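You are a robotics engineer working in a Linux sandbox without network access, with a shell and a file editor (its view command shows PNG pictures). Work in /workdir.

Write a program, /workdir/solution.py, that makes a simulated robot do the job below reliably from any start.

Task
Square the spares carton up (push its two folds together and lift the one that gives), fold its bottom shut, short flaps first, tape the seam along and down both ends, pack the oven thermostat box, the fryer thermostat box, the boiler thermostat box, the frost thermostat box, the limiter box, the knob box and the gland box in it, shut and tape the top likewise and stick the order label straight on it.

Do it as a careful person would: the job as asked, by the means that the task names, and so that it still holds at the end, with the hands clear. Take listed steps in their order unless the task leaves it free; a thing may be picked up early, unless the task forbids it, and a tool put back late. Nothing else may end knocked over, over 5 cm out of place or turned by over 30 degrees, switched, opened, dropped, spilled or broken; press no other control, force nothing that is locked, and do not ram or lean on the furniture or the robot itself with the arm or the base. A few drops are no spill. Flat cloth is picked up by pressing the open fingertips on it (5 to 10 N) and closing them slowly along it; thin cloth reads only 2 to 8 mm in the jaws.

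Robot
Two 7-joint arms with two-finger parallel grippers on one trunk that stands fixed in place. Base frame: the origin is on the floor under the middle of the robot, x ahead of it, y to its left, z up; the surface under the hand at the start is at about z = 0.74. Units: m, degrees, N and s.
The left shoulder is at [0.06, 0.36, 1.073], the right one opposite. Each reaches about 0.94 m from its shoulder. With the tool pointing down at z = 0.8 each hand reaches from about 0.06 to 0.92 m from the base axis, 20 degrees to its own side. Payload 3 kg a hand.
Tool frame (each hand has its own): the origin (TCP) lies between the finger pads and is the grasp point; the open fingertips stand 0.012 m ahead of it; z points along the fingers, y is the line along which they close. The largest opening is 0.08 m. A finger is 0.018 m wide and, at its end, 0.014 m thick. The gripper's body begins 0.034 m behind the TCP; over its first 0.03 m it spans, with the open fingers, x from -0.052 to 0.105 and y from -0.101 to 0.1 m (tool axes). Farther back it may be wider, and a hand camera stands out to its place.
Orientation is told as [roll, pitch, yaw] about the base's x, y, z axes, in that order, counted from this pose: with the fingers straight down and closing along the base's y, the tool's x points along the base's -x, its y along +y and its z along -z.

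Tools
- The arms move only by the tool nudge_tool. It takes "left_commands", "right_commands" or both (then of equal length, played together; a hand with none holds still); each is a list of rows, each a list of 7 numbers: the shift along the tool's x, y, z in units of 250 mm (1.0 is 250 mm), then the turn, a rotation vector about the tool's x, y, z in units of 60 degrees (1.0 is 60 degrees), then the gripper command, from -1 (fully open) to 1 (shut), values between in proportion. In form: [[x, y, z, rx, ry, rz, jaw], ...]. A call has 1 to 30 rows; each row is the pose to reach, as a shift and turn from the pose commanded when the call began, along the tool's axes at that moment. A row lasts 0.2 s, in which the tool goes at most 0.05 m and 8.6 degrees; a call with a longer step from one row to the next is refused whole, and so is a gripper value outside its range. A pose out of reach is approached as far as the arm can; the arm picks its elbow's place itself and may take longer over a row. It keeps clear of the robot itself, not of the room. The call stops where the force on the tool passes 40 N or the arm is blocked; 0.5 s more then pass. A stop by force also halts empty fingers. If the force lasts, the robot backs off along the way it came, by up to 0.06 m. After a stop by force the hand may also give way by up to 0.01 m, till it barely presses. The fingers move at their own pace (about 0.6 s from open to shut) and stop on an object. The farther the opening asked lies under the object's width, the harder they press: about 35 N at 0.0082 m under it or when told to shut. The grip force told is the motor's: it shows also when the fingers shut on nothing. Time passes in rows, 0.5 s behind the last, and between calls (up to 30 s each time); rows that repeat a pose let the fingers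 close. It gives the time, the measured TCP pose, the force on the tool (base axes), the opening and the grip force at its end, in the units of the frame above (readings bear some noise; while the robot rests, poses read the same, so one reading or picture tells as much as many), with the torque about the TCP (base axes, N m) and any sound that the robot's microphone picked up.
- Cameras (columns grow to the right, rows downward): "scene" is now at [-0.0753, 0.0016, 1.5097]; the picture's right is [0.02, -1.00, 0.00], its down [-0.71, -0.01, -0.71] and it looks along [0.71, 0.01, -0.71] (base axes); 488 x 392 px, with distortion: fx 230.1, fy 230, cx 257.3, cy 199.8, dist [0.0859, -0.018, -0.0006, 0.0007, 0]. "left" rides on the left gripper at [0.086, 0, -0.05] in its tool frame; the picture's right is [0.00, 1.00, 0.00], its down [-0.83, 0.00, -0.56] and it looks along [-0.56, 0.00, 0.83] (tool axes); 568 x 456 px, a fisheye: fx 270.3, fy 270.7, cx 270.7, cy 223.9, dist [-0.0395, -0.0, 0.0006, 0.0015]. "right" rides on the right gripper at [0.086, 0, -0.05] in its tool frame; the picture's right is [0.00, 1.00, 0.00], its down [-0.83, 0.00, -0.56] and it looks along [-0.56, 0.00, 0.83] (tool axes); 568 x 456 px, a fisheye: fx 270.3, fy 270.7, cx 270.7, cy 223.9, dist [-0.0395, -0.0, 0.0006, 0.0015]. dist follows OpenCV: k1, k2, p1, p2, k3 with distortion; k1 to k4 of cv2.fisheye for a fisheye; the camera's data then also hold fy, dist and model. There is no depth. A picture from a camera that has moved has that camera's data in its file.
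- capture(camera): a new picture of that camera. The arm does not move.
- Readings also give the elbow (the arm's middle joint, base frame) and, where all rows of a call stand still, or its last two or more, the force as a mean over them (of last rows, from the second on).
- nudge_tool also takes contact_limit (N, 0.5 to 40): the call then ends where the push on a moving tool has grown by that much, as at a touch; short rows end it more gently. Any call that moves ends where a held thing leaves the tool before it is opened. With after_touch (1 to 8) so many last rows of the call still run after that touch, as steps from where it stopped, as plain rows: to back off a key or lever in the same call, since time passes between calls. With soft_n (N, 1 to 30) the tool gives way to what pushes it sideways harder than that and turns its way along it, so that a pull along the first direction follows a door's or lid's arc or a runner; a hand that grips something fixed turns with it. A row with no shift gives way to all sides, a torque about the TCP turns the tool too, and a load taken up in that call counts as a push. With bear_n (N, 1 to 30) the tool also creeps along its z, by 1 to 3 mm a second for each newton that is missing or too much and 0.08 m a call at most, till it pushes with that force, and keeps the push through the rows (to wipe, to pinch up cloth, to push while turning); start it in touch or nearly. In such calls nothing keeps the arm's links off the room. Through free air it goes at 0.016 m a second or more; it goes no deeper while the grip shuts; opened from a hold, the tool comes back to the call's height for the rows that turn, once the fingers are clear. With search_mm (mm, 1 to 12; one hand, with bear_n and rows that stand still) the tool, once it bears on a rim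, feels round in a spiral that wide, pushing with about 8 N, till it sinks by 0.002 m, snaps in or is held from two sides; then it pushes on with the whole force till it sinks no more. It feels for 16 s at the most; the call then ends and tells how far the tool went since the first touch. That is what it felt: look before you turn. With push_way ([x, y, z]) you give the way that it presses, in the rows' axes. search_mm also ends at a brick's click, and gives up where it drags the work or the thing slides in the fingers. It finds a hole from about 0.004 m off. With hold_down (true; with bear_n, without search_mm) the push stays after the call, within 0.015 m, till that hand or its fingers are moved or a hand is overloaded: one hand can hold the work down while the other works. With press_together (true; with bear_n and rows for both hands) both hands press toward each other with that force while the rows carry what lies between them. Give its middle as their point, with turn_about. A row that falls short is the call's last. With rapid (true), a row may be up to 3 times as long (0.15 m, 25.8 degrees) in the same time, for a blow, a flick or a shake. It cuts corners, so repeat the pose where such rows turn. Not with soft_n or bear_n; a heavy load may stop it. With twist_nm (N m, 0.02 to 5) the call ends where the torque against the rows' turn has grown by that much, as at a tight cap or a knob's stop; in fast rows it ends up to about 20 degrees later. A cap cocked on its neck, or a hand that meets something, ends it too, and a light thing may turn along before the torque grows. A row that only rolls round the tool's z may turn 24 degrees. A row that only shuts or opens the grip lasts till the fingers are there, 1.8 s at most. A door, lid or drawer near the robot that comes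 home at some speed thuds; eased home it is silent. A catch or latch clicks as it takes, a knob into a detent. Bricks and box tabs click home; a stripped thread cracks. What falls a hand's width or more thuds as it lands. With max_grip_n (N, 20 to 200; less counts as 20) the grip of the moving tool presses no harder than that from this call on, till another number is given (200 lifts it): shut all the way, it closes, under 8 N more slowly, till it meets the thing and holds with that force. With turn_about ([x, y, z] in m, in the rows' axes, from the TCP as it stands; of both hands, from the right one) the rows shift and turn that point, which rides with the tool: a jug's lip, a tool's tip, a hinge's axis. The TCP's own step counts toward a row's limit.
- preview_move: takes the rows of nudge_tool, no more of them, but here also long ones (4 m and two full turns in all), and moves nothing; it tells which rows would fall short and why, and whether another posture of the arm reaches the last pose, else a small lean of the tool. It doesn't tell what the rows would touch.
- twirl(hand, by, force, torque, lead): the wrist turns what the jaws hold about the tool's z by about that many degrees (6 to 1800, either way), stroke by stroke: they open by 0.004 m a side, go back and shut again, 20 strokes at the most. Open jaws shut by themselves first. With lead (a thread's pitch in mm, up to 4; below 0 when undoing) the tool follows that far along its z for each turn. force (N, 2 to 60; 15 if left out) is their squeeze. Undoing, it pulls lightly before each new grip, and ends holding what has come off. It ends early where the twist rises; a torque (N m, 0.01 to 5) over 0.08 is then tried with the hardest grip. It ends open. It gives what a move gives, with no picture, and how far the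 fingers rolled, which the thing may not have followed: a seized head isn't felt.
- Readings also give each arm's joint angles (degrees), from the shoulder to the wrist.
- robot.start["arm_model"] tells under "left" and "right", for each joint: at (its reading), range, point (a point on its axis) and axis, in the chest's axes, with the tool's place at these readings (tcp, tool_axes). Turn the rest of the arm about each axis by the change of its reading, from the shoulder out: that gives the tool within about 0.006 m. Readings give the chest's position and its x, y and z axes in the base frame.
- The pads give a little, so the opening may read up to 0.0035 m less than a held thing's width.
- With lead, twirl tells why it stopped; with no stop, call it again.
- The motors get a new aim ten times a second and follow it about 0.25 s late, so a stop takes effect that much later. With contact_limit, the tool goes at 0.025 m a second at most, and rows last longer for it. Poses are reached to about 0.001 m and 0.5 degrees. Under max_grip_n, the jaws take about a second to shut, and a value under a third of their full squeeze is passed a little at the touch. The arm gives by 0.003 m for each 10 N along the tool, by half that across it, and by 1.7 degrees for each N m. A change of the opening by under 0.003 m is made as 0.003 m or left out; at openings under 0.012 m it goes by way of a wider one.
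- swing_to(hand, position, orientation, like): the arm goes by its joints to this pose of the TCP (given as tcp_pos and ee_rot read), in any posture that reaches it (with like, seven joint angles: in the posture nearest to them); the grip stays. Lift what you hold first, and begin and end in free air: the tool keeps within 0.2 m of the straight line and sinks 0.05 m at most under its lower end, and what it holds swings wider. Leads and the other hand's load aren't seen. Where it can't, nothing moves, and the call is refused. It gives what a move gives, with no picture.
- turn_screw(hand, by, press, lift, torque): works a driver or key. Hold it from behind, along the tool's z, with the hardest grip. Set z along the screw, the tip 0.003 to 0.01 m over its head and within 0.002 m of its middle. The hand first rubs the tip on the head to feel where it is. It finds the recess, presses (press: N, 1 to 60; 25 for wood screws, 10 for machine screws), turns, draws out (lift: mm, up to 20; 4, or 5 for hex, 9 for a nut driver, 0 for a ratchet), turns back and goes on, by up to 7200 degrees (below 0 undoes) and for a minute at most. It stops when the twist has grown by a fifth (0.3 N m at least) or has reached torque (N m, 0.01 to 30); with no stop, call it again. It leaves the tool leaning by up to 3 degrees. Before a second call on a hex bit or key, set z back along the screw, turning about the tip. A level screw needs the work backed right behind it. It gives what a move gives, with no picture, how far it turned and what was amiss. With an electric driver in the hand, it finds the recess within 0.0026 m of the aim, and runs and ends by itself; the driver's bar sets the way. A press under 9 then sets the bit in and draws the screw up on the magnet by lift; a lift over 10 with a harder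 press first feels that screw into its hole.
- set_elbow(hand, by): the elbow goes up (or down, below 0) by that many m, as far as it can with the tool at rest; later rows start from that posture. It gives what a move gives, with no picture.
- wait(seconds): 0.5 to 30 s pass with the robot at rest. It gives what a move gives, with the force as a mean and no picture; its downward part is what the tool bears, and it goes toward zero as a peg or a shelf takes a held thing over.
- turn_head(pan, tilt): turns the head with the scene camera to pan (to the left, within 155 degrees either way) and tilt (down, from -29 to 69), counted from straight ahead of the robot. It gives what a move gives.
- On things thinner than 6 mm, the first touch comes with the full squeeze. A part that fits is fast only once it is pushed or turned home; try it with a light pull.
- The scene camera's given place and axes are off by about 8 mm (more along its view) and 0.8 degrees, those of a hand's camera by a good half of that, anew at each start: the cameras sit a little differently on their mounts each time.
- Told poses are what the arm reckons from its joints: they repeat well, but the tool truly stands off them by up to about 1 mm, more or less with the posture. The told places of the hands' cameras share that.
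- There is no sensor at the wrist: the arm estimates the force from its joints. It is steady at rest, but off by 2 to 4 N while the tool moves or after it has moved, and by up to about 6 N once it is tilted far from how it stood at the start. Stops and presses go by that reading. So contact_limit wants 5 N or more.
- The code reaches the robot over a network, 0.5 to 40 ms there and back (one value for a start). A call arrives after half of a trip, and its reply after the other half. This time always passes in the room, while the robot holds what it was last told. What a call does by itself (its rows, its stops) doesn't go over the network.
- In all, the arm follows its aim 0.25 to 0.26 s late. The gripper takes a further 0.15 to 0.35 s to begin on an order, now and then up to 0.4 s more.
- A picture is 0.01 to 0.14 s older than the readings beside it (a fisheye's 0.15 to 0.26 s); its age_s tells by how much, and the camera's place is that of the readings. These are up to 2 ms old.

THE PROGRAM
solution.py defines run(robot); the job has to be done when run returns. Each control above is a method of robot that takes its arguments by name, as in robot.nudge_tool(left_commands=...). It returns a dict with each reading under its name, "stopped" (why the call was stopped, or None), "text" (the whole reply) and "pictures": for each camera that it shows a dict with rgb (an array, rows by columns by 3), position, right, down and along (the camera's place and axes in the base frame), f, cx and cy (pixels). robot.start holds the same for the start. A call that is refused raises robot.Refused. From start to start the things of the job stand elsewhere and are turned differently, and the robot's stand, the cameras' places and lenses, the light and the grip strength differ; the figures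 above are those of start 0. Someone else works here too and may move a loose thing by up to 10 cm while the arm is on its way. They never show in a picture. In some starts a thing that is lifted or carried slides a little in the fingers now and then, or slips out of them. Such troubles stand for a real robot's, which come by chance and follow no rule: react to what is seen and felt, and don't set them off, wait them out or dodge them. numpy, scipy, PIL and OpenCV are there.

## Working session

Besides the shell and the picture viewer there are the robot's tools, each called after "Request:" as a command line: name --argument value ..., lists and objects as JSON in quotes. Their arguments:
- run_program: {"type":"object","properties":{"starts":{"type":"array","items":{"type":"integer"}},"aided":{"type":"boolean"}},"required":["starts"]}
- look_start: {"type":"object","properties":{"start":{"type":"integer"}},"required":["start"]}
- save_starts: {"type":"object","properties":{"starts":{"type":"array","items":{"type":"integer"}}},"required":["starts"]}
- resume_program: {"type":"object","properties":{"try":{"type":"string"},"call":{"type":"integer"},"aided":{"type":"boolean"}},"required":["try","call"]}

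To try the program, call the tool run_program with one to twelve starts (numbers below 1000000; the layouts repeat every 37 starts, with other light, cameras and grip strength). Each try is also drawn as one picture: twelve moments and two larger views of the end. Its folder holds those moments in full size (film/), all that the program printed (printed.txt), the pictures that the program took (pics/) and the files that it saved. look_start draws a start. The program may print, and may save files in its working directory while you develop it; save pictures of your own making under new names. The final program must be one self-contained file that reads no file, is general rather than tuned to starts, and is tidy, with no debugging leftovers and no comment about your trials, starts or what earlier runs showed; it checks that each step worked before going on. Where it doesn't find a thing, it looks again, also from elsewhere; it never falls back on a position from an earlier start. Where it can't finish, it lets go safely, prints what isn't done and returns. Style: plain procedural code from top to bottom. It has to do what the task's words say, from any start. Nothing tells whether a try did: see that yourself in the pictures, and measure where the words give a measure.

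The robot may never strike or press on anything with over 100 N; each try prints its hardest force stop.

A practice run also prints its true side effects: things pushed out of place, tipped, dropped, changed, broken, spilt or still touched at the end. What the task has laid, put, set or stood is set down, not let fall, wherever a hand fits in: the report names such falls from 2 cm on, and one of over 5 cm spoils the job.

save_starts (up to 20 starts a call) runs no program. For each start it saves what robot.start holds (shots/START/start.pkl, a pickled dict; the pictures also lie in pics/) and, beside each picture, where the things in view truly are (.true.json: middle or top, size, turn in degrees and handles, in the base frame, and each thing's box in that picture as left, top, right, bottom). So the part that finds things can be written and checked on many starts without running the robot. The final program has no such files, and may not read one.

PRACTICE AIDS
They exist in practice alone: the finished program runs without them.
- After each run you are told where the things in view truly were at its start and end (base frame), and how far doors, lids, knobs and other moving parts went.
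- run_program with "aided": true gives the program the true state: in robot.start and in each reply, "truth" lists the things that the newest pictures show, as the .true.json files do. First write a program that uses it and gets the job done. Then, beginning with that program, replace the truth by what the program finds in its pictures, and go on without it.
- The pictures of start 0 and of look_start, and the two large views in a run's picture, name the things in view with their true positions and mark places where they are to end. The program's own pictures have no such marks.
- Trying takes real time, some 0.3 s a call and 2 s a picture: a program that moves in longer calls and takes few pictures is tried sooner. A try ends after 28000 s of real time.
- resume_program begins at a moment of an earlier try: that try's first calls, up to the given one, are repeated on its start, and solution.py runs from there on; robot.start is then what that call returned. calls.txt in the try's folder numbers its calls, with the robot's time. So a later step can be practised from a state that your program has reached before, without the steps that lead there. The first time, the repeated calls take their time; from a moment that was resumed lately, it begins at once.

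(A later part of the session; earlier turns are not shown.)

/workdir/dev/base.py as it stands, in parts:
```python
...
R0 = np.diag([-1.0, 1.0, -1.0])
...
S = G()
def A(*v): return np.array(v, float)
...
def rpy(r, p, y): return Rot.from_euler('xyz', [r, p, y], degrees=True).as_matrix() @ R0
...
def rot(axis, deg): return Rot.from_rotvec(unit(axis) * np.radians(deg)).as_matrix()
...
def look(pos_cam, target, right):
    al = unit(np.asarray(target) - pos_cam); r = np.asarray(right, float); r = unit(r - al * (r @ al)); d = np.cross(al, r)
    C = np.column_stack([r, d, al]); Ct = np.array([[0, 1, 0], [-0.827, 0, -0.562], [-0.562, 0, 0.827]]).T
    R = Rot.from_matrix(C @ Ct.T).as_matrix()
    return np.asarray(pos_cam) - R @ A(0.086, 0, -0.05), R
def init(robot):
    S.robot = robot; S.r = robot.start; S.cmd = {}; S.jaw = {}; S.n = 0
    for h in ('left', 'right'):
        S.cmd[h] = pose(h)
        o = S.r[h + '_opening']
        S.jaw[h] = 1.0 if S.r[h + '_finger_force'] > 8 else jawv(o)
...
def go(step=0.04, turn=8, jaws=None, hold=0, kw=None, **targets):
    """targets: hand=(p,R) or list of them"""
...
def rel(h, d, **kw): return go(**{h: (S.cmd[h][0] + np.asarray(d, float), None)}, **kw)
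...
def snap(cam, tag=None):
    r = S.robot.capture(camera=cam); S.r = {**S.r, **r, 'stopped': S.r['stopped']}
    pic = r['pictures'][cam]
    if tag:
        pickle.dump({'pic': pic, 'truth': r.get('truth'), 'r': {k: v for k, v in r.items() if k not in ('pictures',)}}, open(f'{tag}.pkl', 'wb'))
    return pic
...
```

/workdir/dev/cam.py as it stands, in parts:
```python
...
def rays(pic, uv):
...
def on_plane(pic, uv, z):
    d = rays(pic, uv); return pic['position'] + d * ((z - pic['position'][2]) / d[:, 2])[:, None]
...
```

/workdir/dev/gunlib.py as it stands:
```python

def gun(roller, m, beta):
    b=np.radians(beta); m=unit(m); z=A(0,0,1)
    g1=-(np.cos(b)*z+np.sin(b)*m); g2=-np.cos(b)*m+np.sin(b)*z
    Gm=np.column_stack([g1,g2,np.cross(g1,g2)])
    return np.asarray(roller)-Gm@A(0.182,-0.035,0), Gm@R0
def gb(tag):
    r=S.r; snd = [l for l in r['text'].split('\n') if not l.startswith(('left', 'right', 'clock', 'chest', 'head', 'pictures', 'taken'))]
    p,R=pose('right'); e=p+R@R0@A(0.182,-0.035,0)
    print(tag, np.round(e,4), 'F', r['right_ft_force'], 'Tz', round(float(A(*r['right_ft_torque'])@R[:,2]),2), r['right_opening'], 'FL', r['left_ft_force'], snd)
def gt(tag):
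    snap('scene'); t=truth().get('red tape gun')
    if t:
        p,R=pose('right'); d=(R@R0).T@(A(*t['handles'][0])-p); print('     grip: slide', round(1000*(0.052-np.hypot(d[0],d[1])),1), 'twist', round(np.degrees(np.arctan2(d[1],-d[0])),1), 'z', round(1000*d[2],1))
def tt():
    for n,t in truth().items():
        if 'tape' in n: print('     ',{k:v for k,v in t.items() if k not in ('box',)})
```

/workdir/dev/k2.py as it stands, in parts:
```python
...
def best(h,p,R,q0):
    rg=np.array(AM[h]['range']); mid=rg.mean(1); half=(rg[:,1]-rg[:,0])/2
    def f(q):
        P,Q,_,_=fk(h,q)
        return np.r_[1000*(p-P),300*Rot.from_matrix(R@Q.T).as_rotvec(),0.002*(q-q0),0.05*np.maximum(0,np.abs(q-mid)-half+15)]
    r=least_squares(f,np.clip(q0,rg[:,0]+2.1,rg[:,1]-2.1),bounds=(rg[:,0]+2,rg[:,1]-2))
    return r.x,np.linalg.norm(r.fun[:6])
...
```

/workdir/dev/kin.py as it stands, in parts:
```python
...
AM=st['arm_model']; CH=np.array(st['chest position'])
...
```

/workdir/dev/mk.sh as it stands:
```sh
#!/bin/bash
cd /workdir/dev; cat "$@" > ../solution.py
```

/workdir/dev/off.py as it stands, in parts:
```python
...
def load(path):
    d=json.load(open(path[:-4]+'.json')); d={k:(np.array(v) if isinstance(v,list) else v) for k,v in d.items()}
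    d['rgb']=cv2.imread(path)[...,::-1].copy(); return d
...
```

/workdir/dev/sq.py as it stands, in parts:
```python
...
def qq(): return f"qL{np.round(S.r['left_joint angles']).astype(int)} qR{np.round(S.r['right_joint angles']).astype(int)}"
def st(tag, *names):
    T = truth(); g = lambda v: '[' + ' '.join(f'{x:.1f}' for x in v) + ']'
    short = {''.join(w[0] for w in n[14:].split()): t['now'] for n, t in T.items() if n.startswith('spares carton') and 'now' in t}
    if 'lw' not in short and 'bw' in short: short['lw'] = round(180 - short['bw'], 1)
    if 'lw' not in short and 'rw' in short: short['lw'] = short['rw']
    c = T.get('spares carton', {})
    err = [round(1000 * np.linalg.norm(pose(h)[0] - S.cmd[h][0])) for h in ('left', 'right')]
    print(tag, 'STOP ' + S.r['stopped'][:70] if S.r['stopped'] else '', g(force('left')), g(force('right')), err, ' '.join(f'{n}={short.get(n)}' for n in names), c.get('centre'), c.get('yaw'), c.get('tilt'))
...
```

View /workdir/start0/pics/000_scene.png

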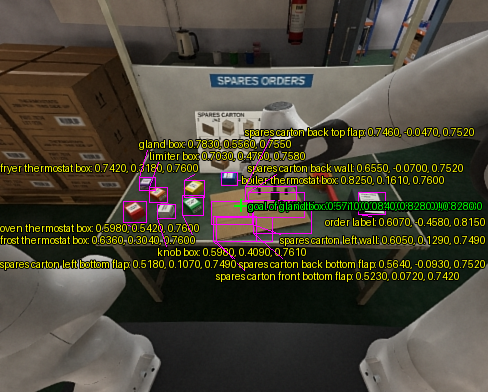

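```bash
cd /workdir/dev; cat > t4.py <<'EOF'
ALL = ('lw', 'lbf', 'rbf', 'fbf', 'bbf')
def run(robot):
    init(robot); D = rpy(0, 0, 0); S.jaw['right'] = 1; m = A(-1, 0, 0)
    snap('right'); snap('left'); snap('scene')
    for dz in (0.008, 0.05):
        rel('left', (0, 0, dz), step=0.005, hold=2); snap('scene'); st('up', *ALL)
    go(left=(A(0.45, 0.25, 1.05), D))
    go(left=look(A(0.42, 0.2, 0.95), A(0.46, 0.03, 0.88), A(1, 0, 0))); snap('left'); print(qq())
    go(left=look(A(0.33, 0.17, 0.93), A(0.46, 0.03, 0.88), A(1, 0.8, 0))); snap('left'); print(qq()); tt()
EOF
./mk.sh base.py sq.py gunlib.py t4.py
```

```text
(no output)
```

Request:
resume_program --try "041_start5" --call 160 --aided true

```text
start 5: the program ran to its end; ended at 286 s after 12 calls; force stops 0; side effects: sp gun is still touched; picture: runs/042_start5/film.png
truly, at the start (base frame, m): spares carton middle [0.635, 0.07, 0.742], turned -90.0 degrees; oven thermostat box middle [0.53, 0.245, 0.76], turned -113.0 degrees; spares carton inside top [0.59, 0.07, 0.828], turned -90.0 degrees; fryer thermostat box middle [0.645, 0.265, 0.76], turned -93.0 degrees; boiler thermostat box middle [0.841, 0.105, 0.76], turned 126.0 degrees; frost thermostat box middle [0.593, 0.42, 0.76], turned 90.0 degrees; limiter box middle [0.909, 0.337, 0.758], turned 97.0 degrees; knob box middle [0.897, 0.27, 0.761], turned -177.0 degrees; gland box middle [0.822, 0.192, 0.755], turned 82.0 degrees; order label middle [0.675, -0.485, 0.815], turned -90.0 degrees; spares carton back bottom flap middle [0.541, -0.1, 0.752], turned to 0.0 degrees (shut 90.0, open 0.0); spares carton back wall middle [0.635, -0.1, 0.752], turned to 178.0 degrees (shut 90.0, open 0.0); spares carton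 front bottom flap middle [0.541, 0.07, 0.742], turned to 0.0 degrees (shut 90.0, open 0.0); spares carton back top flap middle [0.729, -0.1, 0.752], turned to 0.0 degrees (shut 90.0, open 0.0); red tape gun middle [0.654, -0.325, 0.769], turned 0.0 degrees; spares carton left bottom flap middle [0.545, 0.105, 0.749], turned to 0.0 degrees (shut 90.0, open 0.0)
truly, at the end (base frame, m): oven thermostat box middle [0.53, 0.245, 0.76], turned -113.0 degrees; spares carton inside top [0.602, 0.028, 0.921], turned 0.0 degrees; fryer thermostat box middle [0.645, 0.265, 0.76], turned -93.0 degrees; boiler thermostat box middle [0.841, 0.105, 0.76], turned 126.0 degrees; limiter box middle [0.909, 0.337, 0.758], turned 97.0 degrees; knob box middle [0.897, 0.27, 0.761], turned -177.0 degrees; gland box middle [0.822, 0.192, 0.755], turned 82.0 degrees; order label middle [0.675, -0.485, 0.815], turned -90.0 degrees; red tape gun middle [0.393, 0.032, 1.026], turned 0.0 degrees; spares carton left wall middle [0.481, 0.028, 0.876], turned to 89.7 degrees (shut 90.0, open 0.0); spares carton left bottom flap middle [0.524, 0.028, 0.923], turned to 90.0 degrees (shut 90.0, open 0.0); spares carton left top flap middle [0.481, 0.028, 0.786], turned to 0.0 degrees (shut 90.0, open 0.0); spares carton back bottom flap middle [0.603, 0.072, 0.927], turned to 90.3 degrees (shut 90.0, open 0.0); spares carton back wall middle [0.603, 0.115, 0.876], turned to 90.3 degrees (shut 90.0, open 0.0); spares carton front bottom flap middle [0.602, -0.016, 0.927], turned to 90.2 degrees (shut 90.0, open 0.0); spares carton back top flap middle [0.603, 0.114, 0.783], turned to 0.5 degrees (shut 90.0, open 0.0)
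truly, parts that move: spares carton back bottom flap turns from 90 (shut) to 0 (open) degrees: 0 at the start, 0 to 90.3 on the way, 90.3 at the end; spares carton back wall turns from 90 (shut) to 0 (open) degrees: 178 at the start, 90.3 to 178 on the way, 90.3 at the end; spares carton front bottom flap turns from 90 (shut) to 0 (open) degrees: 0 at the start, 0 to 90.3 on the way, 90.2 at the end; spares carton back top flap turns from 90 (shut) to 0 (open) degrees: 0 at the start, 0 to 0.5 on the way, 0.5 at the end; spares carton left bottom flap turns from 90 (shut) to 0 (open) degrees: 0 at the start, 0 to 90 on the way, 90 at the end; spares carton left wall turns from 90 (shut) to 0 (open) degrees: 89.7 at the start, 89.7 to 89.7 on the way, 89.7 at the end; spares carton left top flap turns from 90 (shut) to 0 (open) degrees: 0 at the start, 0 to 0 on the way, 0 at the end; spares carton right wall turns from 90 (shut) to 0 (open) degrees: 89.7 at the start, 89.7 to 89.7 on the way, 89.7 at the end
up  [-1.7 -2.9 -1.5] [-4.7 0.7 -6.7] [7, 0] lw=89.7 lbf=90.0 rbf=None fbf=90.2 bbf=90.3 [0.602, -0.059, 0.876] 0.0 90
up  [-1.7 -2.0 -2.7] [-5.0 0.1 -6.1] [7, 0] lw=89.7 lbf=90.0 rbf=None fbf=90.2 bbf=90.3 [0.602, -0.059, 0.876] 0.0 90
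qL[  77  -12  -41  155   62   13 -104] qR[-16 -17  51 156 126  80   9]
qL[  62   -8  -21  148  158    1 -165] qR[-16 -17  51 156 126  80   9]
      {'name': 'red tape gun', 'centre': [0.393, 0.032, 1.026], 'size': [0.307, 0.125, 0.058], 'yaw': 0.0, 'tilt': 90, 'foot_top_z': [0.86, 1.191], 'handles': [[0.336, 0.032, 1.102]]}
```

```bash
cd /workdir; python3 dev/lp.py 0.9 2 0,1,5,6 noflip; ls runs/042_start5/pics | tail
```

```text
/workdir/runs/042_start5/ 4 (706, 880, 3)
203_scene.json
203_scene.png
205_scene.json
205_scene.png
207_scene.json
207_scene.png
210_left.json
210_left.png
212_left.json
212_left.png
```

View /workdir/view/a.png

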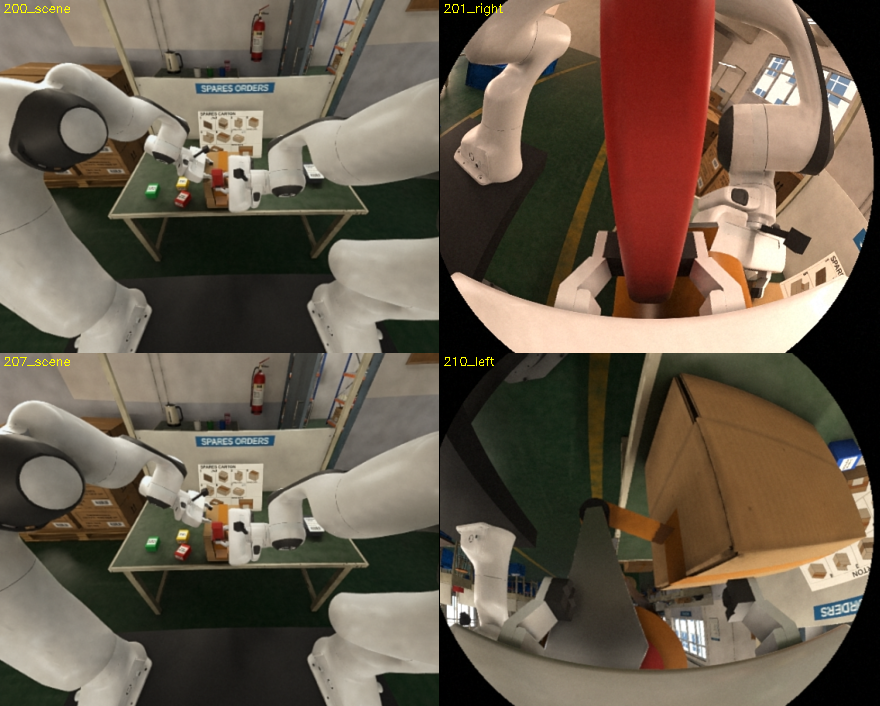

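```bash
cd /workdir; python3 dev/lp.py 1.1 2 l-2:
```

```text
/workdir/runs/042_start5/ 2 (502, 1250, 3)
```

View /workdir/view/a.png

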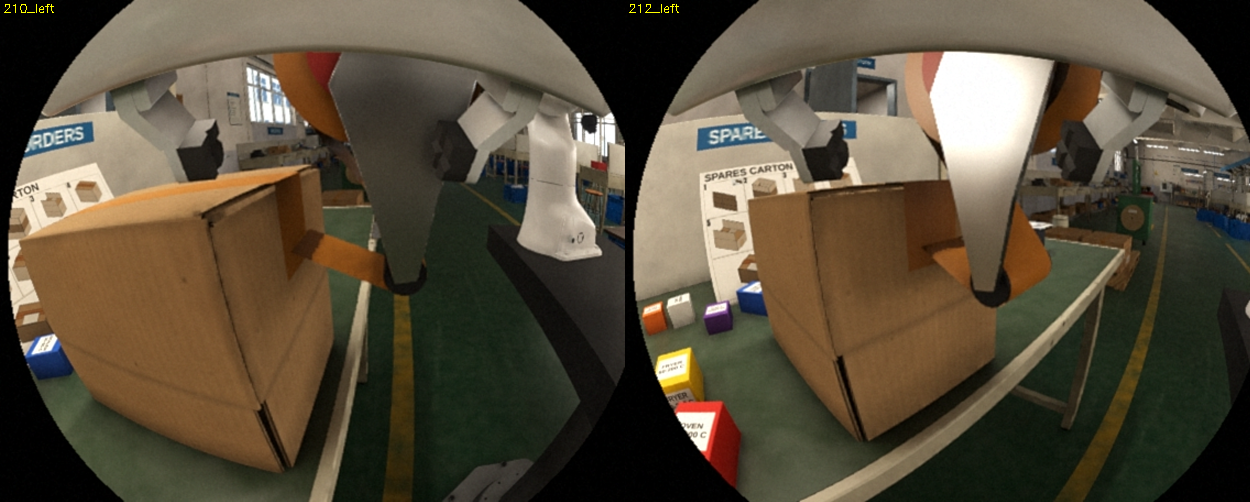

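```bash
cd /workdir; ls view; ls runs | tr '\n' ' '; for r in 004 005 006 016 017; do echo $r; ls runs/${r}_start5/pics | grep png | tr '\n' ' '; echo; done
```

```text
a.png
b.png
003_start5 004_start5 005_start5 006_start5 007_start5 008_start5 009_start5 010_start5 011_start5 012_start5 013_start5 014_start5 015_start5 016_start5 017_start5 018_start5 019_start5 020_start5 021_start5 022_start5 023_start5 024_start5 025_start5 026_start5 027_start5 028_start5 029_start5 030_start5 031_start5 032_start5 033_start5 034_start5 035_start5 036_start5 037_start5 038_start5 039_start5 040_start5 041_start5 042_start5 004
000_left.png 000_right.png 000_scene.png 002_right.png 005_right.png 008_right.png 011_right.png 014_right.png 016_right.png 019_right.png 021_right.png 
005
000_left.png 000_right.png 000_scene.png 003_scene.png 004_left.png 005_right.png 008_scene.png 009_left.png 011_scene.png 012_left.png 014_scene.png 015_left.png 017_scene.png 018_left.png 
006
000_left.png 000_right.png 000_scene.png 003_left.png 018_left.png 019_scene.png 
016
000_left.png 000_right.png 000_scene.png 009_left.png 010_scene.png 017_left.png 019_left.png 021_left.png 024_left.png 026_left.png 027_scene.png 
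017
029_scene.png 032_left.png 037_left.png 039_left.png 041_left.png 044_left.png 046_left.png 
```

```bash
cd /workdir; python3 dev/lp.py 0.75 3 all 004
```

```text
/workdir/runs/004_start5/ 8 (1026, 1278, 3)
```

View /workdir/view/a.png

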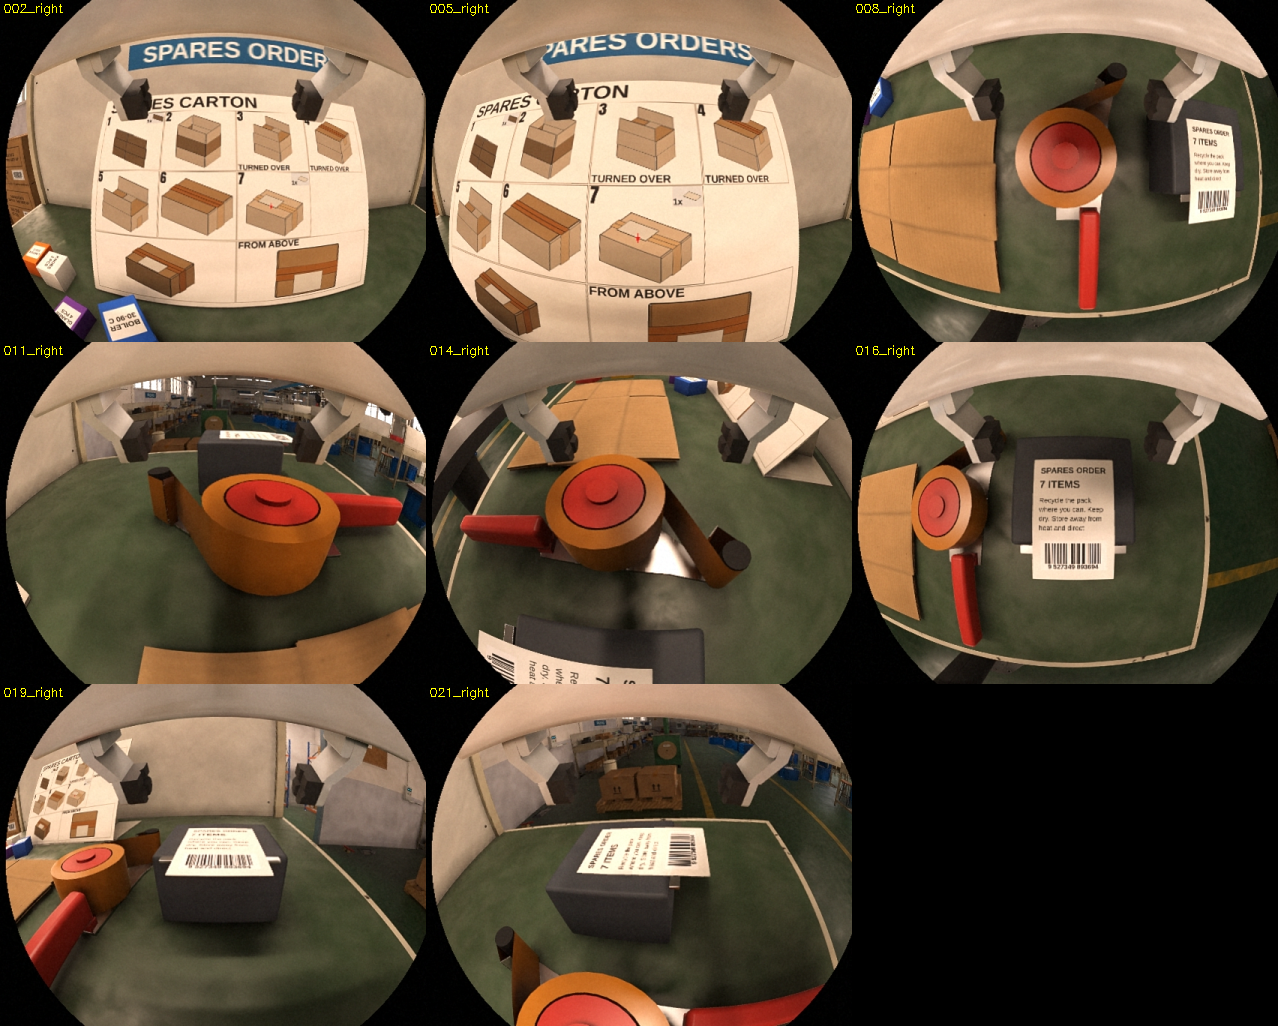

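```bash
cd /workdir; python3 - <<'EOF'
import cv2,numpy as np
def c(f,x0,y0,x1,y1):
    im=cv2.imread(f)[::-1,::-1][y0:y1,x0:x1]; im=cv2.resize(im,(440,440),interpolation=cv2.INTER_CUBIC); return (255*(im/255.)**0.55).astype(np.uint8)
r='runs/004_start5/pics/'
cv2.imwrite('view/a.png',np.hstack([c(r+'008_right.png',280,60,390,170),c(r+'011_right.png',170,150,290,270),c(r+'014_right.png',330,220,450,340)]))
EOF
cat runs/037_start5/printed.txt | cut -c1-220 | tail -20
```

```text
up  [-3.0 -2.2 2.0] [-0.9 0.8 -2.5] [6, 2] lw=90.1 lbf=89.8 rbf=None fbf=90.0 bbf=90.0 [0.587, -0.059, 0.876] -1.0 90
 222.0 None [0.6788, 0.0268, 1.1231] [83.5, 88.9, -6.4] F [-0.9, 0.8, -2.5] T [0.33, -0.57, -0.62] 0.0296 28.8 FL [-3.0, -2.2, 2.0] []
up  [-0.8 -1.2 -0.3] [-5.7 0.2 -7.2] [6, 4] lw=None lbf=None rbf=None fbf=None bbf=None [0.331, 0.207, 0.203] -130.0 172
 223.7 None [0.6784, 0.0266, 1.1202] [-46.9, 89.6, -136.8] F [-5.7, 0.2, -7.2] T [0.23, 0.19, -0.79] 0.0218 28.9 FL [-0.8, -1.2, -0.3] []
up  [-1.8 -0.6 -0.6] [-5.8 0.2 -7.3] [6, 4] lw=None lbf=None rbf=None fbf=None bbf=None [0.336, 0.222, 0.195] -125.0 169
 227.1 None [0.6784, 0.0266, 1.1203] [-46.5, 89.6, -136.4] F [-5.8, 0.2, -7.3] T [0.22, 0.2, -0.79] 0.0218 28.3 FL [-1.8, -0.6, -0.6] []
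      {'name': 'red tape gun', 'centre': [0.696, 0.026, 1.07], 'size': [0.307, 0.125, 0.058], 'yaw': 127.0, 'tilt': 91, 'foot_top_z': [0.916, 1.224], 'handles': [[0.679, 0.025, 1.164]]}
look  [-1.3 -0.3 0.6] [-5.5 -0.1 -7.0] [6, 4] lw=None lbf=None rbf=None fbf=None bbf=None [0.336, 0.222, 0.195] -125.0 169
```

View /workdir/view/a.png

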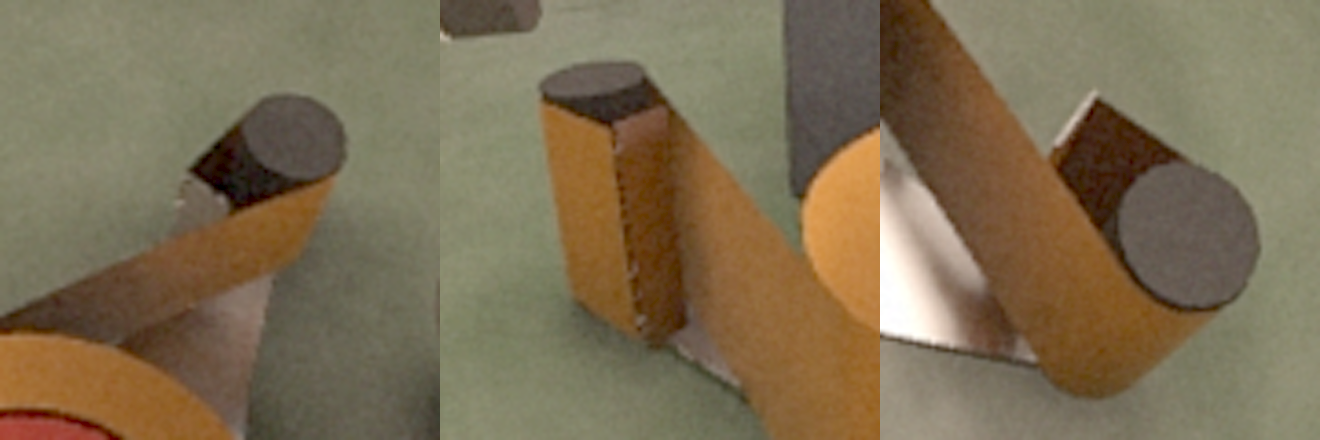

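```bash
cd /workdir; cat runs/004_start5/pics/011_right.json | head -c 700; python3 - <<'EOF'
import cv2,numpy as np,json
exec(open('dev/cam.py').read())
def P(n):
    j=json.load(open(f'runs/004_start5/pics/{n}_right.json')); 
    for k in ('position','right','down','along'): j[k]=np.array(j[k])
    return j
def uv(x,y,x0,y0,w): return np.array([567-(x0+x*w/440-0.5),455-(y0+y*w/440-0.5)])
a,b,c=P('008'),P('011'),P('014')
print()
for z in (0.793,0.795):
  print(z,'roller',on_plane(a,uv(295,140,280,60,110),z+.002),on_plane(b,uv(593-440,78,170,150,120),z+.002),on_plane(c,uv(1188-880,235,330,220,120),z+.002))
  print('tip',on_plane(b,uv(613-440,125,170,150,120),z),on_plane(c,uv(1095-880,93,330,220,120),z),on_plane(a,uv(190,172,280,60,110),z))
  print('root',on_plane(b,uv(665-440,108,170,150,120),z),on_plane(c,uv(1055-880,150,330,220,120),z))
def tri(L):
    M=np.zeros((3,3));v=np.zeros(3)
    for p,u in L:
        d=rays(p,u)[0]; Q=np.eye(3)-np.outer(d,d); M+=Q; v+=Q@p['position']
    return np.linalg.solve(M,v)
print(tri([(a,uv(295,140,280,60,110)),(b,uv(593-440,78,170,150,120)),(c,uv(1188-880,235,330,220,120))]))
print(tri([(b,uv(613-440,125,170,150,120)),(c,uv(1095-880,93,330,220,120))]))
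EOF
```

```text
{"position": [0.7302, -0.1789, 0.8599], "right": [1.0, -0.003, -0.0015], "down": [-0.0002, -0.5268, 0.85], "along": [-0.0034, -0.85, -0.5268], "f": 270.3, "cx": 270.7, "cy": 223.9, "fy": 270.7, "dist": [-0.0395, -0.0, 0.0006, 0.0015], "model": "fisheye", "age_s": 0.212}
0.793 roller [[ 0.78962231 -0.37406026  0.795     ]] [[ 0.79579644 -0.37274698  0.795     ]] [[ 0.79292016 -0.37625276  0.795     ]]
tip [[ 0.78513864 -0.34971577  0.793     ]] [[ 0.78305118 -0.35017172  0.793     ]] [[ 0.78055972 -0.35041415  0.793     ]]
root [[ 0.77657649 -0.35789542  0.793     ]] [[ 0.77464192 -0.36017374  0.793     ]]
0.795 roller [[ 0.78835672 -0.37357187  0.797     ]] [[ 0.79377497 -0.36677326  0.797     ]] [[ 0.79191664 -0.37709537  0.797     ]]
tip [[ 0.78349623 -0.34460917  0.795     ]] [[ 0.78221861 -0.35141116  0.795     ]] [[ 0.77939392 -0.35015894  0.795     ]]
root [[ 0.77519005 -0.35254428  0.795     ]] [[ 0.77394158 -0.36125592  0.795     ]]
[ 0.79416362 -0.37497532  0.79278144]
[ 0.78421438 -0.34959921  0.79267006]
```

```bash
cd /workdir/dev; cat > t4.py <<'EOF'
ALL = ('lw', 'lbf', 'rbf', 'fbf', 'bbf')
def run(robot):
    init(robot); D = rpy(0, 0, 0); S.jaw['right'] = 1; m = A(-1, 0, 0)
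    X, Y, T = 0.719, 0.0258, 0.9305; r = 0.0125; N = X - 0.248
    def G(x, z, b, sag=0):
        p, R = gun(A(x, Y + 0.03 * (X - x) * 0.7, z), m, b); return p + 0.003 * (R @ R0)[:, 0] * -1, R @ rot(Z, -sag)
    S.cmd['right'] = G(N - r + 0.005, T - 0.055, 101); snap('scene'); st('start', *ALL)
    for b in (80, 60, 50, 42, 36, 30, 24):
        off = max(r, 0.0273 * np.cos(np.radians(111.5 - 90 + b)))
        go(right=G(N - off + 0.006, T - 0.055, b), step=0.005, turn=4, hold=2); gb(f'b{b}')
    gt(''); st('end', *ALL)
    for z in (0.065, 0.08):
        go(right=G(N - off + 0.006, T - z, b), step=0.005, turn=4, hold=2); gb(f'z{z}')
    go(right=G(N - 0.06, T - 0.07, 27), step=0.005, hold=2); gb('away'); gt(''); st('end', *ALL)
    rel('left', (0, 0, 0.05), step=0.005, hold=2)
    go(left=(A(0.45, 0.25, 1.05), D))
    go(left=look(A(0.42, 0.2, 0.95), A(0.46, 0.03, 0.88), A(1, 0, 0))); snap('left')
EOF
./mk.sh base.py sq.py gunlib.py t4.py
```

```text
(no output)
```

Request:
resume_program --try "041_start5" --call 152 --aided true

```text
start 5: the program ran to its end; ended at 288 s after 17 calls; force stops 0; side effects: sp gun is still touched; picture: runs/043_start5/film.png
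truly, at the start (base frame, m): spares carton middle [0.635, 0.07, 0.742], turned -90.0 degrees; oven thermostat box middle [0.53, 0.245, 0.76], turned -113.0 degrees; spares carton inside top [0.59, 0.07, 0.828], turned -90.0 degrees; fryer thermostat box middle [0.645, 0.265, 0.76], turned -93.0 degrees; boiler thermostat box middle [0.841, 0.105, 0.76], turned 126.0 degrees; frost thermostat box middle [0.593, 0.42, 0.76], turned 90.0 degrees; limiter box middle [0.909, 0.337, 0.758], turned 97.0 degrees; knob box middle [0.897, 0.27, 0.761], turned -177.0 degrees; gland box middle [0.822, 0.192, 0.755], turned 82.0 degrees; order label middle [0.675, -0.485, 0.815], turned -90.0 degrees; spares carton back bottom flap middle [0.541, -0.1, 0.752], turned to 0.0 degrees (shut 90.0, open 0.0); spares carton back wall middle [0.635, -0.1, 0.752], turned to 178.0 degrees (shut 90.0, open 0.0); spares carton front bottom flap middle [0.541, 0.07, 0.742], turned to 0.0 degrees (shut 90.0, open 0.0); spares carton back top flap middle [0.729, -0.1, 0.752], turned to 0.0 degrees (shut 90.0, open 0.0); red tape gun middle [0.654, -0.325, 0.769], turned 0.0 degrees; spares carton left bottom flap middle [0.545, 0.105, 0.749], turned to 0.0 degrees (shut 90.0, open 0.0)
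truly, at the end (base frame, m): oven thermostat box middle [0.53, 0.245, 0.76], turned -113.0 degrees; spares carton inside top [0.618, 0.029, 0.921], turned 1.0 degrees; boiler thermostat box middle [0.841, 0.105, 0.76], turned 126.0 degrees; frost thermostat box middle [0.593, 0.42, 0.76], turned 90.0 degrees; limiter box middle [0.909, 0.337, 0.758], turned 97.0 degrees; knob box middle [0.897, 0.27, 0.761], turned -177.0 degrees; gland box middle [0.822, 0.192, 0.755], turned 82.0 degrees; order label middle [0.675, -0.485, 0.815], turned -90.0 degrees; red tape gun middle [0.392, 0.031, 1.011], turned 0.0 degrees; spares carton left wall middle [0.497, 0.027, 0.876], turned to 89.7 degrees (shut 90.0, open 0.0); spares carton left bottom flap middle [0.54, 0.028, 0.923], turned to 90.0 degrees (shut 90.0, open 0.0); spares carton back bottom flap middle [0.618, 0.073, 0.927], turned to 90.3 degrees (shut 90.0, open 0.0); spares carton left top flap middle [0.497, 0.027, 0.786], turned to 0.0 degrees (shut 90.0, open 0.0); spares carton back wall middle [0.618, 0.116, 0.876], turned to 90.3 degrees (shut 90.0, open 0.0); spares carton front bottom flap middle [0.619, -0.014, 0.927], turned to 90.2 degrees (shut 90.0, open 0.0); spares carton back top flap middle [0.618, 0.116, 0.783], turned to 0.4 degrees (shut 90.0, open 0.0)
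truly, parts that move: spares carton back bottom flap turns from 90 (shut) to 0 (open) degrees: 0 at the start, 0 to 90.3 on the way, 90.3 at the end; spares carton back wall turns from 90 (shut) to 0 (open) degrees: 178 at the start, 90.3 to 178 on the way, 90.3 at the end; spares carton front bottom flap turns from 90 (shut) to 0 (open) degrees: 0 at the start, 0 to 90.3 on the way, 90.2 at the end; spares carton back top flap turns from 90 (shut) to 0 (open) degrees: 0 at the start, 0 to 0.4 on the way, 0.4 at the end; spares carton left bottom flap turns from 90 (shut) to 0 (open) degrees: 0 at the start, 0 to 90 on the way, 90 at the end; spares carton left wall turns from 90 (shut) to 0 (open) degrees: 89.7 at the start, 89.7 to 89.7 on the way, 89.7 at the end; spares carton left top flap turns from 90 (shut) to 0 (open) degrees: 0 at the start, 0 to 0 on the way, 0 at the end; spares carton right wall turns from 90 (shut) to 0 (open) degrees: 89.7 at the start, 89.7 to 89.7 on the way, 89.7 at the end
start  [-3.8 -0.7 14.1] [-7.8 0.2 -6.5] [0, 4] lw=89.7 lbf=90.0 rbf=None fbf=90.2 bbf=90.3 [0.594, -0.059, 0.876] -1.0 90
b80 [0.4596 0.0311 0.8774] F [-4.4, -0.3, -7.2] Tz 0.38 0.0218 FL [-2.1, -1.2, 16.5] []
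b60 [0.4598 0.0319 0.878 ] F [-5.2, 0.5, -6.9] Tz 0.5 0.0222 FL [-2.4, -1.6, 16.3] []
b50 [0.4609 0.0312 0.8787] F [-4.2, 0.7, -7.2] Tz 0.5 0.0222 FL [-2.5, -0.2, 15.7] []
b42 [0.4612 0.0316 0.8789] F [-6.4, 0.3, -6.7] Tz 0.5 0.0222 FL [-1.8, -1.1, 15.9] []
b36 [0.4583 0.0309 0.8789] F [-4.8, 0.4, -7.1] Tz 0.41 0.0222 FL [-1.7, -1.1, 15.9] ['heard: snap']
b30 [0.4563 0.0317 0.8796] F [-6.4, -0.1, -6.6] Tz 0.61 0.0222 FL [-1.4, -0.3, 15.8] []
b24 [0.4517 0.0322 0.8808] F [-11.3, 0.5, 0.5] Tz 0.8 0.0222 FL [-1.1, -0.5, 15.8] []
     grip: slide 3.0 twist 0.6 z 0.7
end  [-1.1 -0.5 15.8] [-11.3 0.5 0.5] [0, 4] lw=89.7 lbf=90.0 rbf=None fbf=90.2 bbf=90.3 [0.599, -0.059, 0.876] 0.0 90
z0.065 [0.4499 0.0341 0.8726] F [-15.6, -0.1, 5.9] Tz 0.76 0.0233 FL [-1.0, -0.5, 15.4] []
z0.08 [0.4527 0.0328 0.8559] F [-12.0, -1.2, 1.0] Tz 0.57 0.0226 FL [-1.4, -2.1, 14.9] []
away [0.4077 0.032  0.8646] F [-5.7, 0.4, -6.7] Tz 0.21 0.0222 FL [-1.5, -2.8, 15.8] []
     grip: slide 1.7 twist 0.5 z 1.5
end  [-1.5 -2.8 15.8] [-5.7 0.4 -6.7] [0, 2] lw=89.7 lbf=90.0 rbf=None fbf=90.2 bbf=90.3 [0.62, -0.057, 0.876] 1.0 90
```

```bash
cd /workdir; python3 - <<'EOF'
import json,glob,cv2,numpy as np
for s in (5,0,1,2):
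    for t in (lambda j: j if isinstance(j,list) else j.get('things',j))(json.load(open(glob.glob(f'shots/{s}/pics/*scene.true.json')[0]))):
        if 'label' in t['name'] or 'goal' in t['name']: print(s,t)
a=cv2.imread(sorted(glob.glob('runs/043_start5/pics/*left.png'))[-1])[::-1,::-1][100:400,0:400]
r='runs/004_start5/pics/'
def c(f,x0,y0,x1,y1):
    im=cv2.imread(f)[::-1,::-1][y0:y1,x0:x1]; im=cv2.resize(im,(400,300),interpolation=cv2.INTER_CUBIC); return (255*(im/255.)**0.7).astype(np.uint8)
cv2.imwrite('view/a.png',np.vstack([np.hstack([a,c(r+'016_right.png',170,120,430,315),c(r+'019_right.png',180,160,410,332)]),np.hstack([c(r+'021_right.png',140,150,400,345),c(r+'005_right.png',200,235,380,370),c(r+'002_right.png',300,300,500,450)])]))
EOF
```

```text
5 {'name': 'order label', 'centre': [0.675, -0.485, 0.815], 'size': [0.076, 0.114, 0.0], 'yaw': -90.0, 'tilt': 0, 'foot_top_z': [0.814, 0.816], 'box': [337, 183, 360, 198]}
0 {'name': 'order label', 'centre': [0.607, -0.458, 0.815], 'size': [0.076, 0.114, 0.0], 'yaw': -95.0, 'tilt': 0, 'foot_top_z': [0.814, 0.816], 'box': [358, 192, 385, 214]}
1 {'name': 'order label', 'centre': [0.691, -0.477, 0.815], 'size': [0.076, 0.114, 0.0], 'yaw': -93.0, 'tilt': 0, 'foot_top_z': [0.814, 0.816], 'box': [352, 190, 375, 207]}
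2 {'name': 'order label', 'centre': [0.592, -0.474, 0.815], 'size': [0.076, 0.114, 0.0], 'yaw': -62.0, 'tilt': 0, 'foot_top_z': [0.814, 0.816], 'box': [339, 187, 369, 208]}
```

View /workdir/view/a.png

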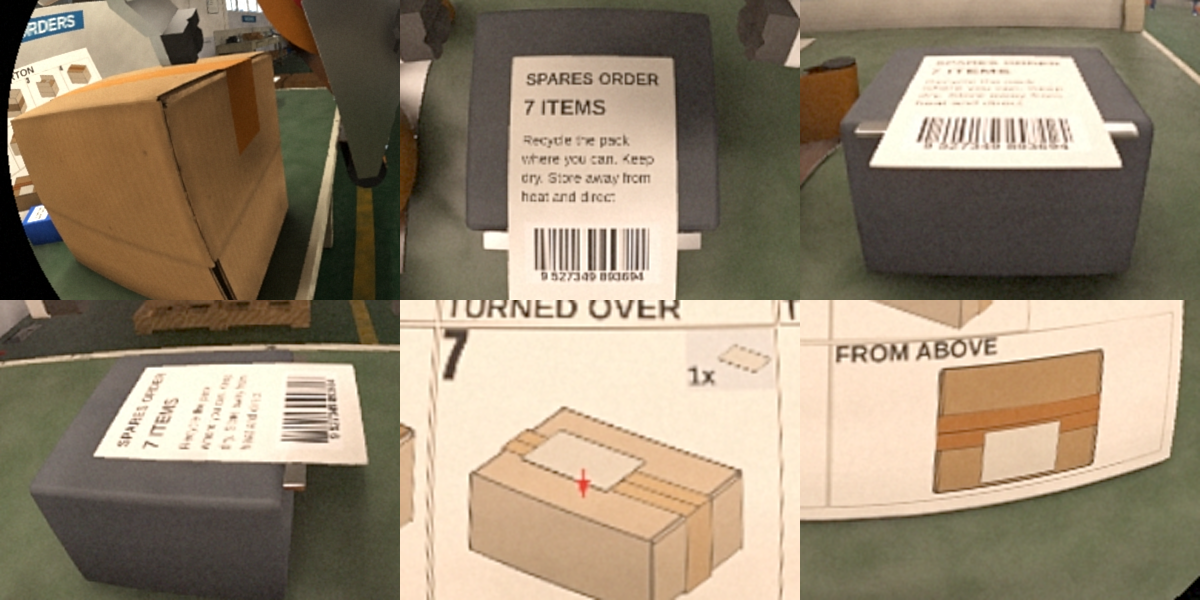

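```bash
cd /workdir/dev; cat kin.py; cat k2.py | head -40
```

```text
import numpy as np, pickle
from scipy.spatial.transform import Rotation as Rot
from base import *
st=pickle.load(open('/workdir/shots/5/start.pkl','rb'))
AM=st['arm_model']; CH=np.array(st['chest position'])
def rodr(a,t):
    K=np.array([[0,-a[2],a[1]],[a[2],0,-a[0]],[-a[1],a[0],0]]); return np.eye(3)+np.sin(t)*K+(1-np.cos(t))*K@K
def fk(h,q):
    m=AM[h]; R=np.eye(3); t=np.zeros(3); pts=[];axs=[]
    for i in range(7):
        a=unit(m['axis'][i]); p=np.array(m['point'][i])
        pts.append(R@p+t+CH); axs.append(R@a)
        Ri=rodr(a,np.radians(q[i]-m['at'][i])); t=R@(p-Ri@p)+t; R=R@Ri
    return R@np.array(m['tcp'])+t+CH, R@np.array(m['tool_axes']).T, np.array(pts), np.array(axs)
def ik(h,p,R,q0,it=100,margin=3):
    q=np.array(q0,float); rg=np.array(AM[h]['range'])
    for k in range(it):
        P,Q,pts,axs=fk(h,q)
        e=np.r_[p-P,0.3*Rot.from_matrix(R@Q.T).as_rotvec()]
        if np.linalg.norm(e)<3e-4: return q,True
        J=np.vstack([np.cross(axs,P-pts).T,0.3*axs.T])
        dq=J.T@np.linalg.solve(J@J.T+1e-4*np.eye(6),e)
        dq*=min(1,0.3/np.abs(dq).max())
        q=np.clip(q+np.degrees(dq),rg[:,0]+margin,rg[:,1]-margin)
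    return q,False
if __name__=='__main__':
    for h in AM:
        print(np.round(fk(h,[0,0,0,90,0,90,0])[0],3)); print(np.round(fk(h,[0,0,0,90,0,90,0])[1],2));print(np.round(fk(h,[0,0,0,90,0,90,0])[2],3));print(np.round(fk(h,[0,0,0,90,0,90,0])[3],2))
    print(fk('right',[66.2, 56.4, -72.8, 119.6, 55.0, 43.2, 47.7])[0])
from kin import *
from scipy.optimize import least_squares
def best(h,p,R,q0):
    rg=np.array(AM[h]['range']); mid=rg.mean(1); half=(rg[:,1]-rg[:,0])/2
    def f(q):
        P,Q,_,_=fk(h,q)
        return np.r_[1000*(p-P),300*Rot.from_matrix(R@Q.T).as_rotvec(),0.002*(q-q0),0.05*np.maximum(0,np.abs(q-mid)-half+15)]
    r=least_squares(f,np.clip(q0,rg[:,0]+2.1,rg[:,1]-2.1),bounds=(rg[:,0]+2,rg[:,1]-2))
    return r.x,np.linalg.norm(r.fun[:6])
def edge_R(inward,lean):
    a=np.radians(lean); i=A(*inward); z=i*np.sin(a)+A(0,0,-np.cos(a)); x=i*np.cos(a)+A(0,0,np.sin(a))
    return np.column_stack([x,np.cross(z,x),z])
if __name__=='__main__':
  for c in (A(0.62,0,0.88),A(0.62,0,0.97)):
    for yaw in (-35,0,35):
      for lean in (90,70):
        T=rot((0,0,1),yaw)@rot((0,1,0),90)
        out=[]
        for h,s,q0 in (('right',-1,[12,20,10,120,95,75,100]),('left',1,[-12,20,-10,120,-95,75,-130])):
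            R=T@edge_R((0,-s,0),lean); p=c+T@A(0,s*0.1,0)
            q,e=best(h,p,R,np.array(q0,float)); out.append(f'{np.round(q)} {e:.0f} ez{fk(h,q)[2][3][2]:.2f}')
        print(c[2],yaw,lean,*out)
```

```bash
cd /workdir/dev; cat > k3.py <<'EOF'
from k2 import *
import json,glob
print(AM['right']['range'])
for s in range(37):
    j=json.load(open(glob.glob(f'../shots/{s}/pics/*scene.true.json')[0])); j=j if isinstance(j,list) else j.get('things',j)
    T={t['name']:t for t in j}
    if 'order label' in T: print(s,T['order label']['centre'][:2],T['order label']['yaw'],T.get('red tape gun',{}).get('centre'),end=' | ')
print()
def LR(yaw,tau,side):
    d=A(np.cos(np.radians(yaw)),np.sin(np.radians(yaw)),0); z=d*np.cos(np.radians(tau))-A(0,0,np.sin(np.radians(tau))); x=side*np.cross(A(0,0,1),d)
    return np.column_stack([x,np.cross(z,x),z])
for p in (A(0.625,-0.485,0.815),A(0.51,-0.42,0.815),A(0.74,-0.55,0.815),A(0.55,-0.03,0.88)):
  for yaw in (-35,0,30):
    for tau in (40,):
      print(p,yaw,tau,end=' ')
      for side in (1,-1):
        q,e=best('right',p,LR(yaw,tau,side),np.array([0,20,0,130,0,0,-90*side],float)); print(np.round(q).astype(int),round(e),end=' ')
      print()
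EOF
python3 k3.py
```

```text
[[-164.0, 164.0], [-99.0, 99.0], [-164.0, 164.0], [6.0, 174.0], [-164.0, 164.0], [-33.0, 179.0], [-209.0, 119.0]]
0 [0.607, -0.458] -95.0 None | 1 [0.691, -0.477] -93.0 None | 2 [0.592, -0.474] -62.0 None | 3 [0.703, -0.528] -93.0 None | 4 [0.75, -0.428] -127.0 None | 5 [0.675, -0.485] -90.0 [0.654, -0.325, 0.769] | 6 [0.564, -0.545] -73.0 None | 7 [0.732, -0.523] -83.0 None | 8 [0.693, -0.457] -105.0 None | 9 [0.725, -0.385] -90.0 [0.704, -0.225, 0.769] | 10 [0.553, -0.536] -57.0 [0.687, -0.333, 0.769] | 11 [0.675, -0.535] -90.0 None | 12 [0.684, -0.495] -119.0 None | 13 [0.786, -0.531] -97.0 [0.67, -0.384, 0.769] | 14 [0.725, -0.485] -90.0 [0.704, -0.325, 0.769] | 15 [0.675, -0.435] -90.0 None | 16 [0.695, -0.521] -101.0 None | 17 [0.675, -0.435] -90.0 [0.654, -0.275, 0.769] | 18 [0.709, -0.506] -112.0 None | 19 [0.588, -0.371] -86.0 None | 20 [0.675, -0.535] -90.0 [0.654, -0.375, 0.769] | 21 [0.663, -0.456] -88.0 None | 22 [0.706, -0.469] -80.0 None | 23 [0.683, -0.53] -127.0 [0.65, -0.357, 0.769] | 24 [0.725, -0.385] -90.0 [0.704, -0.225, 0.769] | 25 [0.753, -0.543] -66.0 None | 26 [0.775, -0.558] -85.0 [0.656, -0.393, 0.769] | 27 [0.754, -0.518] -89.0 [0.668, -0.348, 0.769] | 28 [0.675, -0.535] -90.0 None | 29 [0.715, -0.56] -105.0 None | 30 [0.753, -0.53] -100.0 None | 31 [0.675, -0.485] -90.0 None | 32 [0.601, -0.522] -84.0 None | 33 [0.615, -0.428] -88.0 None | 34 [0.675, -0.535] -90.0 None | 35 [0.727, -0.574] -79.0 None | 36 [0.76, -0.457] -100.0 None | 
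[ 0.625 -0.485  0.815] -35 40 [  -6   28   -6  125 -138   25 -111] 0 [  -6   28   -6  125 -138   25   69] 0 
[ 0.625 -0.485  0.815] 0 40 [   4   39  -32  120  -69  -31 -207] 87 [ -57   45   41  137    0  -31 -127] 37 
[ 0.625 -0.485  0.815] 30 40 [-26  29   9 125 106  33 -58] 0 [-78  60  67 122  90  -7 109] 0 
[ 0.51  -0.42   0.815] -35 40 [   1   15   -4  148 -137   36 -104] 0 [   1   15   -4  148 -137   36   76] 0 
[ 0.51  -0.42   0.815] 0 40 [-109   81   64  151 -160   41 -195] 0 [ -69   33   51  158    0  -31 -123] 82 
[ 0.51  -0.42   0.815] 30 40 [-14  16   0 147 122  39 -71] 0 [-39  17  24 146 122  34 104] 0 
[ 0.74  -0.55   0.815] -35 40 [  29   64  -53  111  -24  -24 -194] 0 [ 25  59 -45 113  -8 -23 -34] 0 
[ 0.74  -0.55   0.815] 0 40 [ -13   54  -19   92  -71  -31 -207] 35 [ -44   53   27  113  -11  -26 -113] 0 
[ 0.74  -0.55   0.815] 30 40 [-38  46  23 101  79  24 -37] 0 [-56  55  47 102  90   7 117] 43 
[ 0.55 -0.03  0.88] -35 40 [  42   25    3  120  -72   53 -135] 0 [ 42  25   3 120 -72  53  45] 0 
[ 0.55 -0.03  0.88] 0 40 [  30   20    6  128 -111   31 -132] 0 [  30   20    6  128 -111   31   48] 0 
[ 0.55 -0.03  0.88] 30 40 [100  43 -60 126 149  21 -23] 0 [ 57  23 -22 121 162  12 117] 24 
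```

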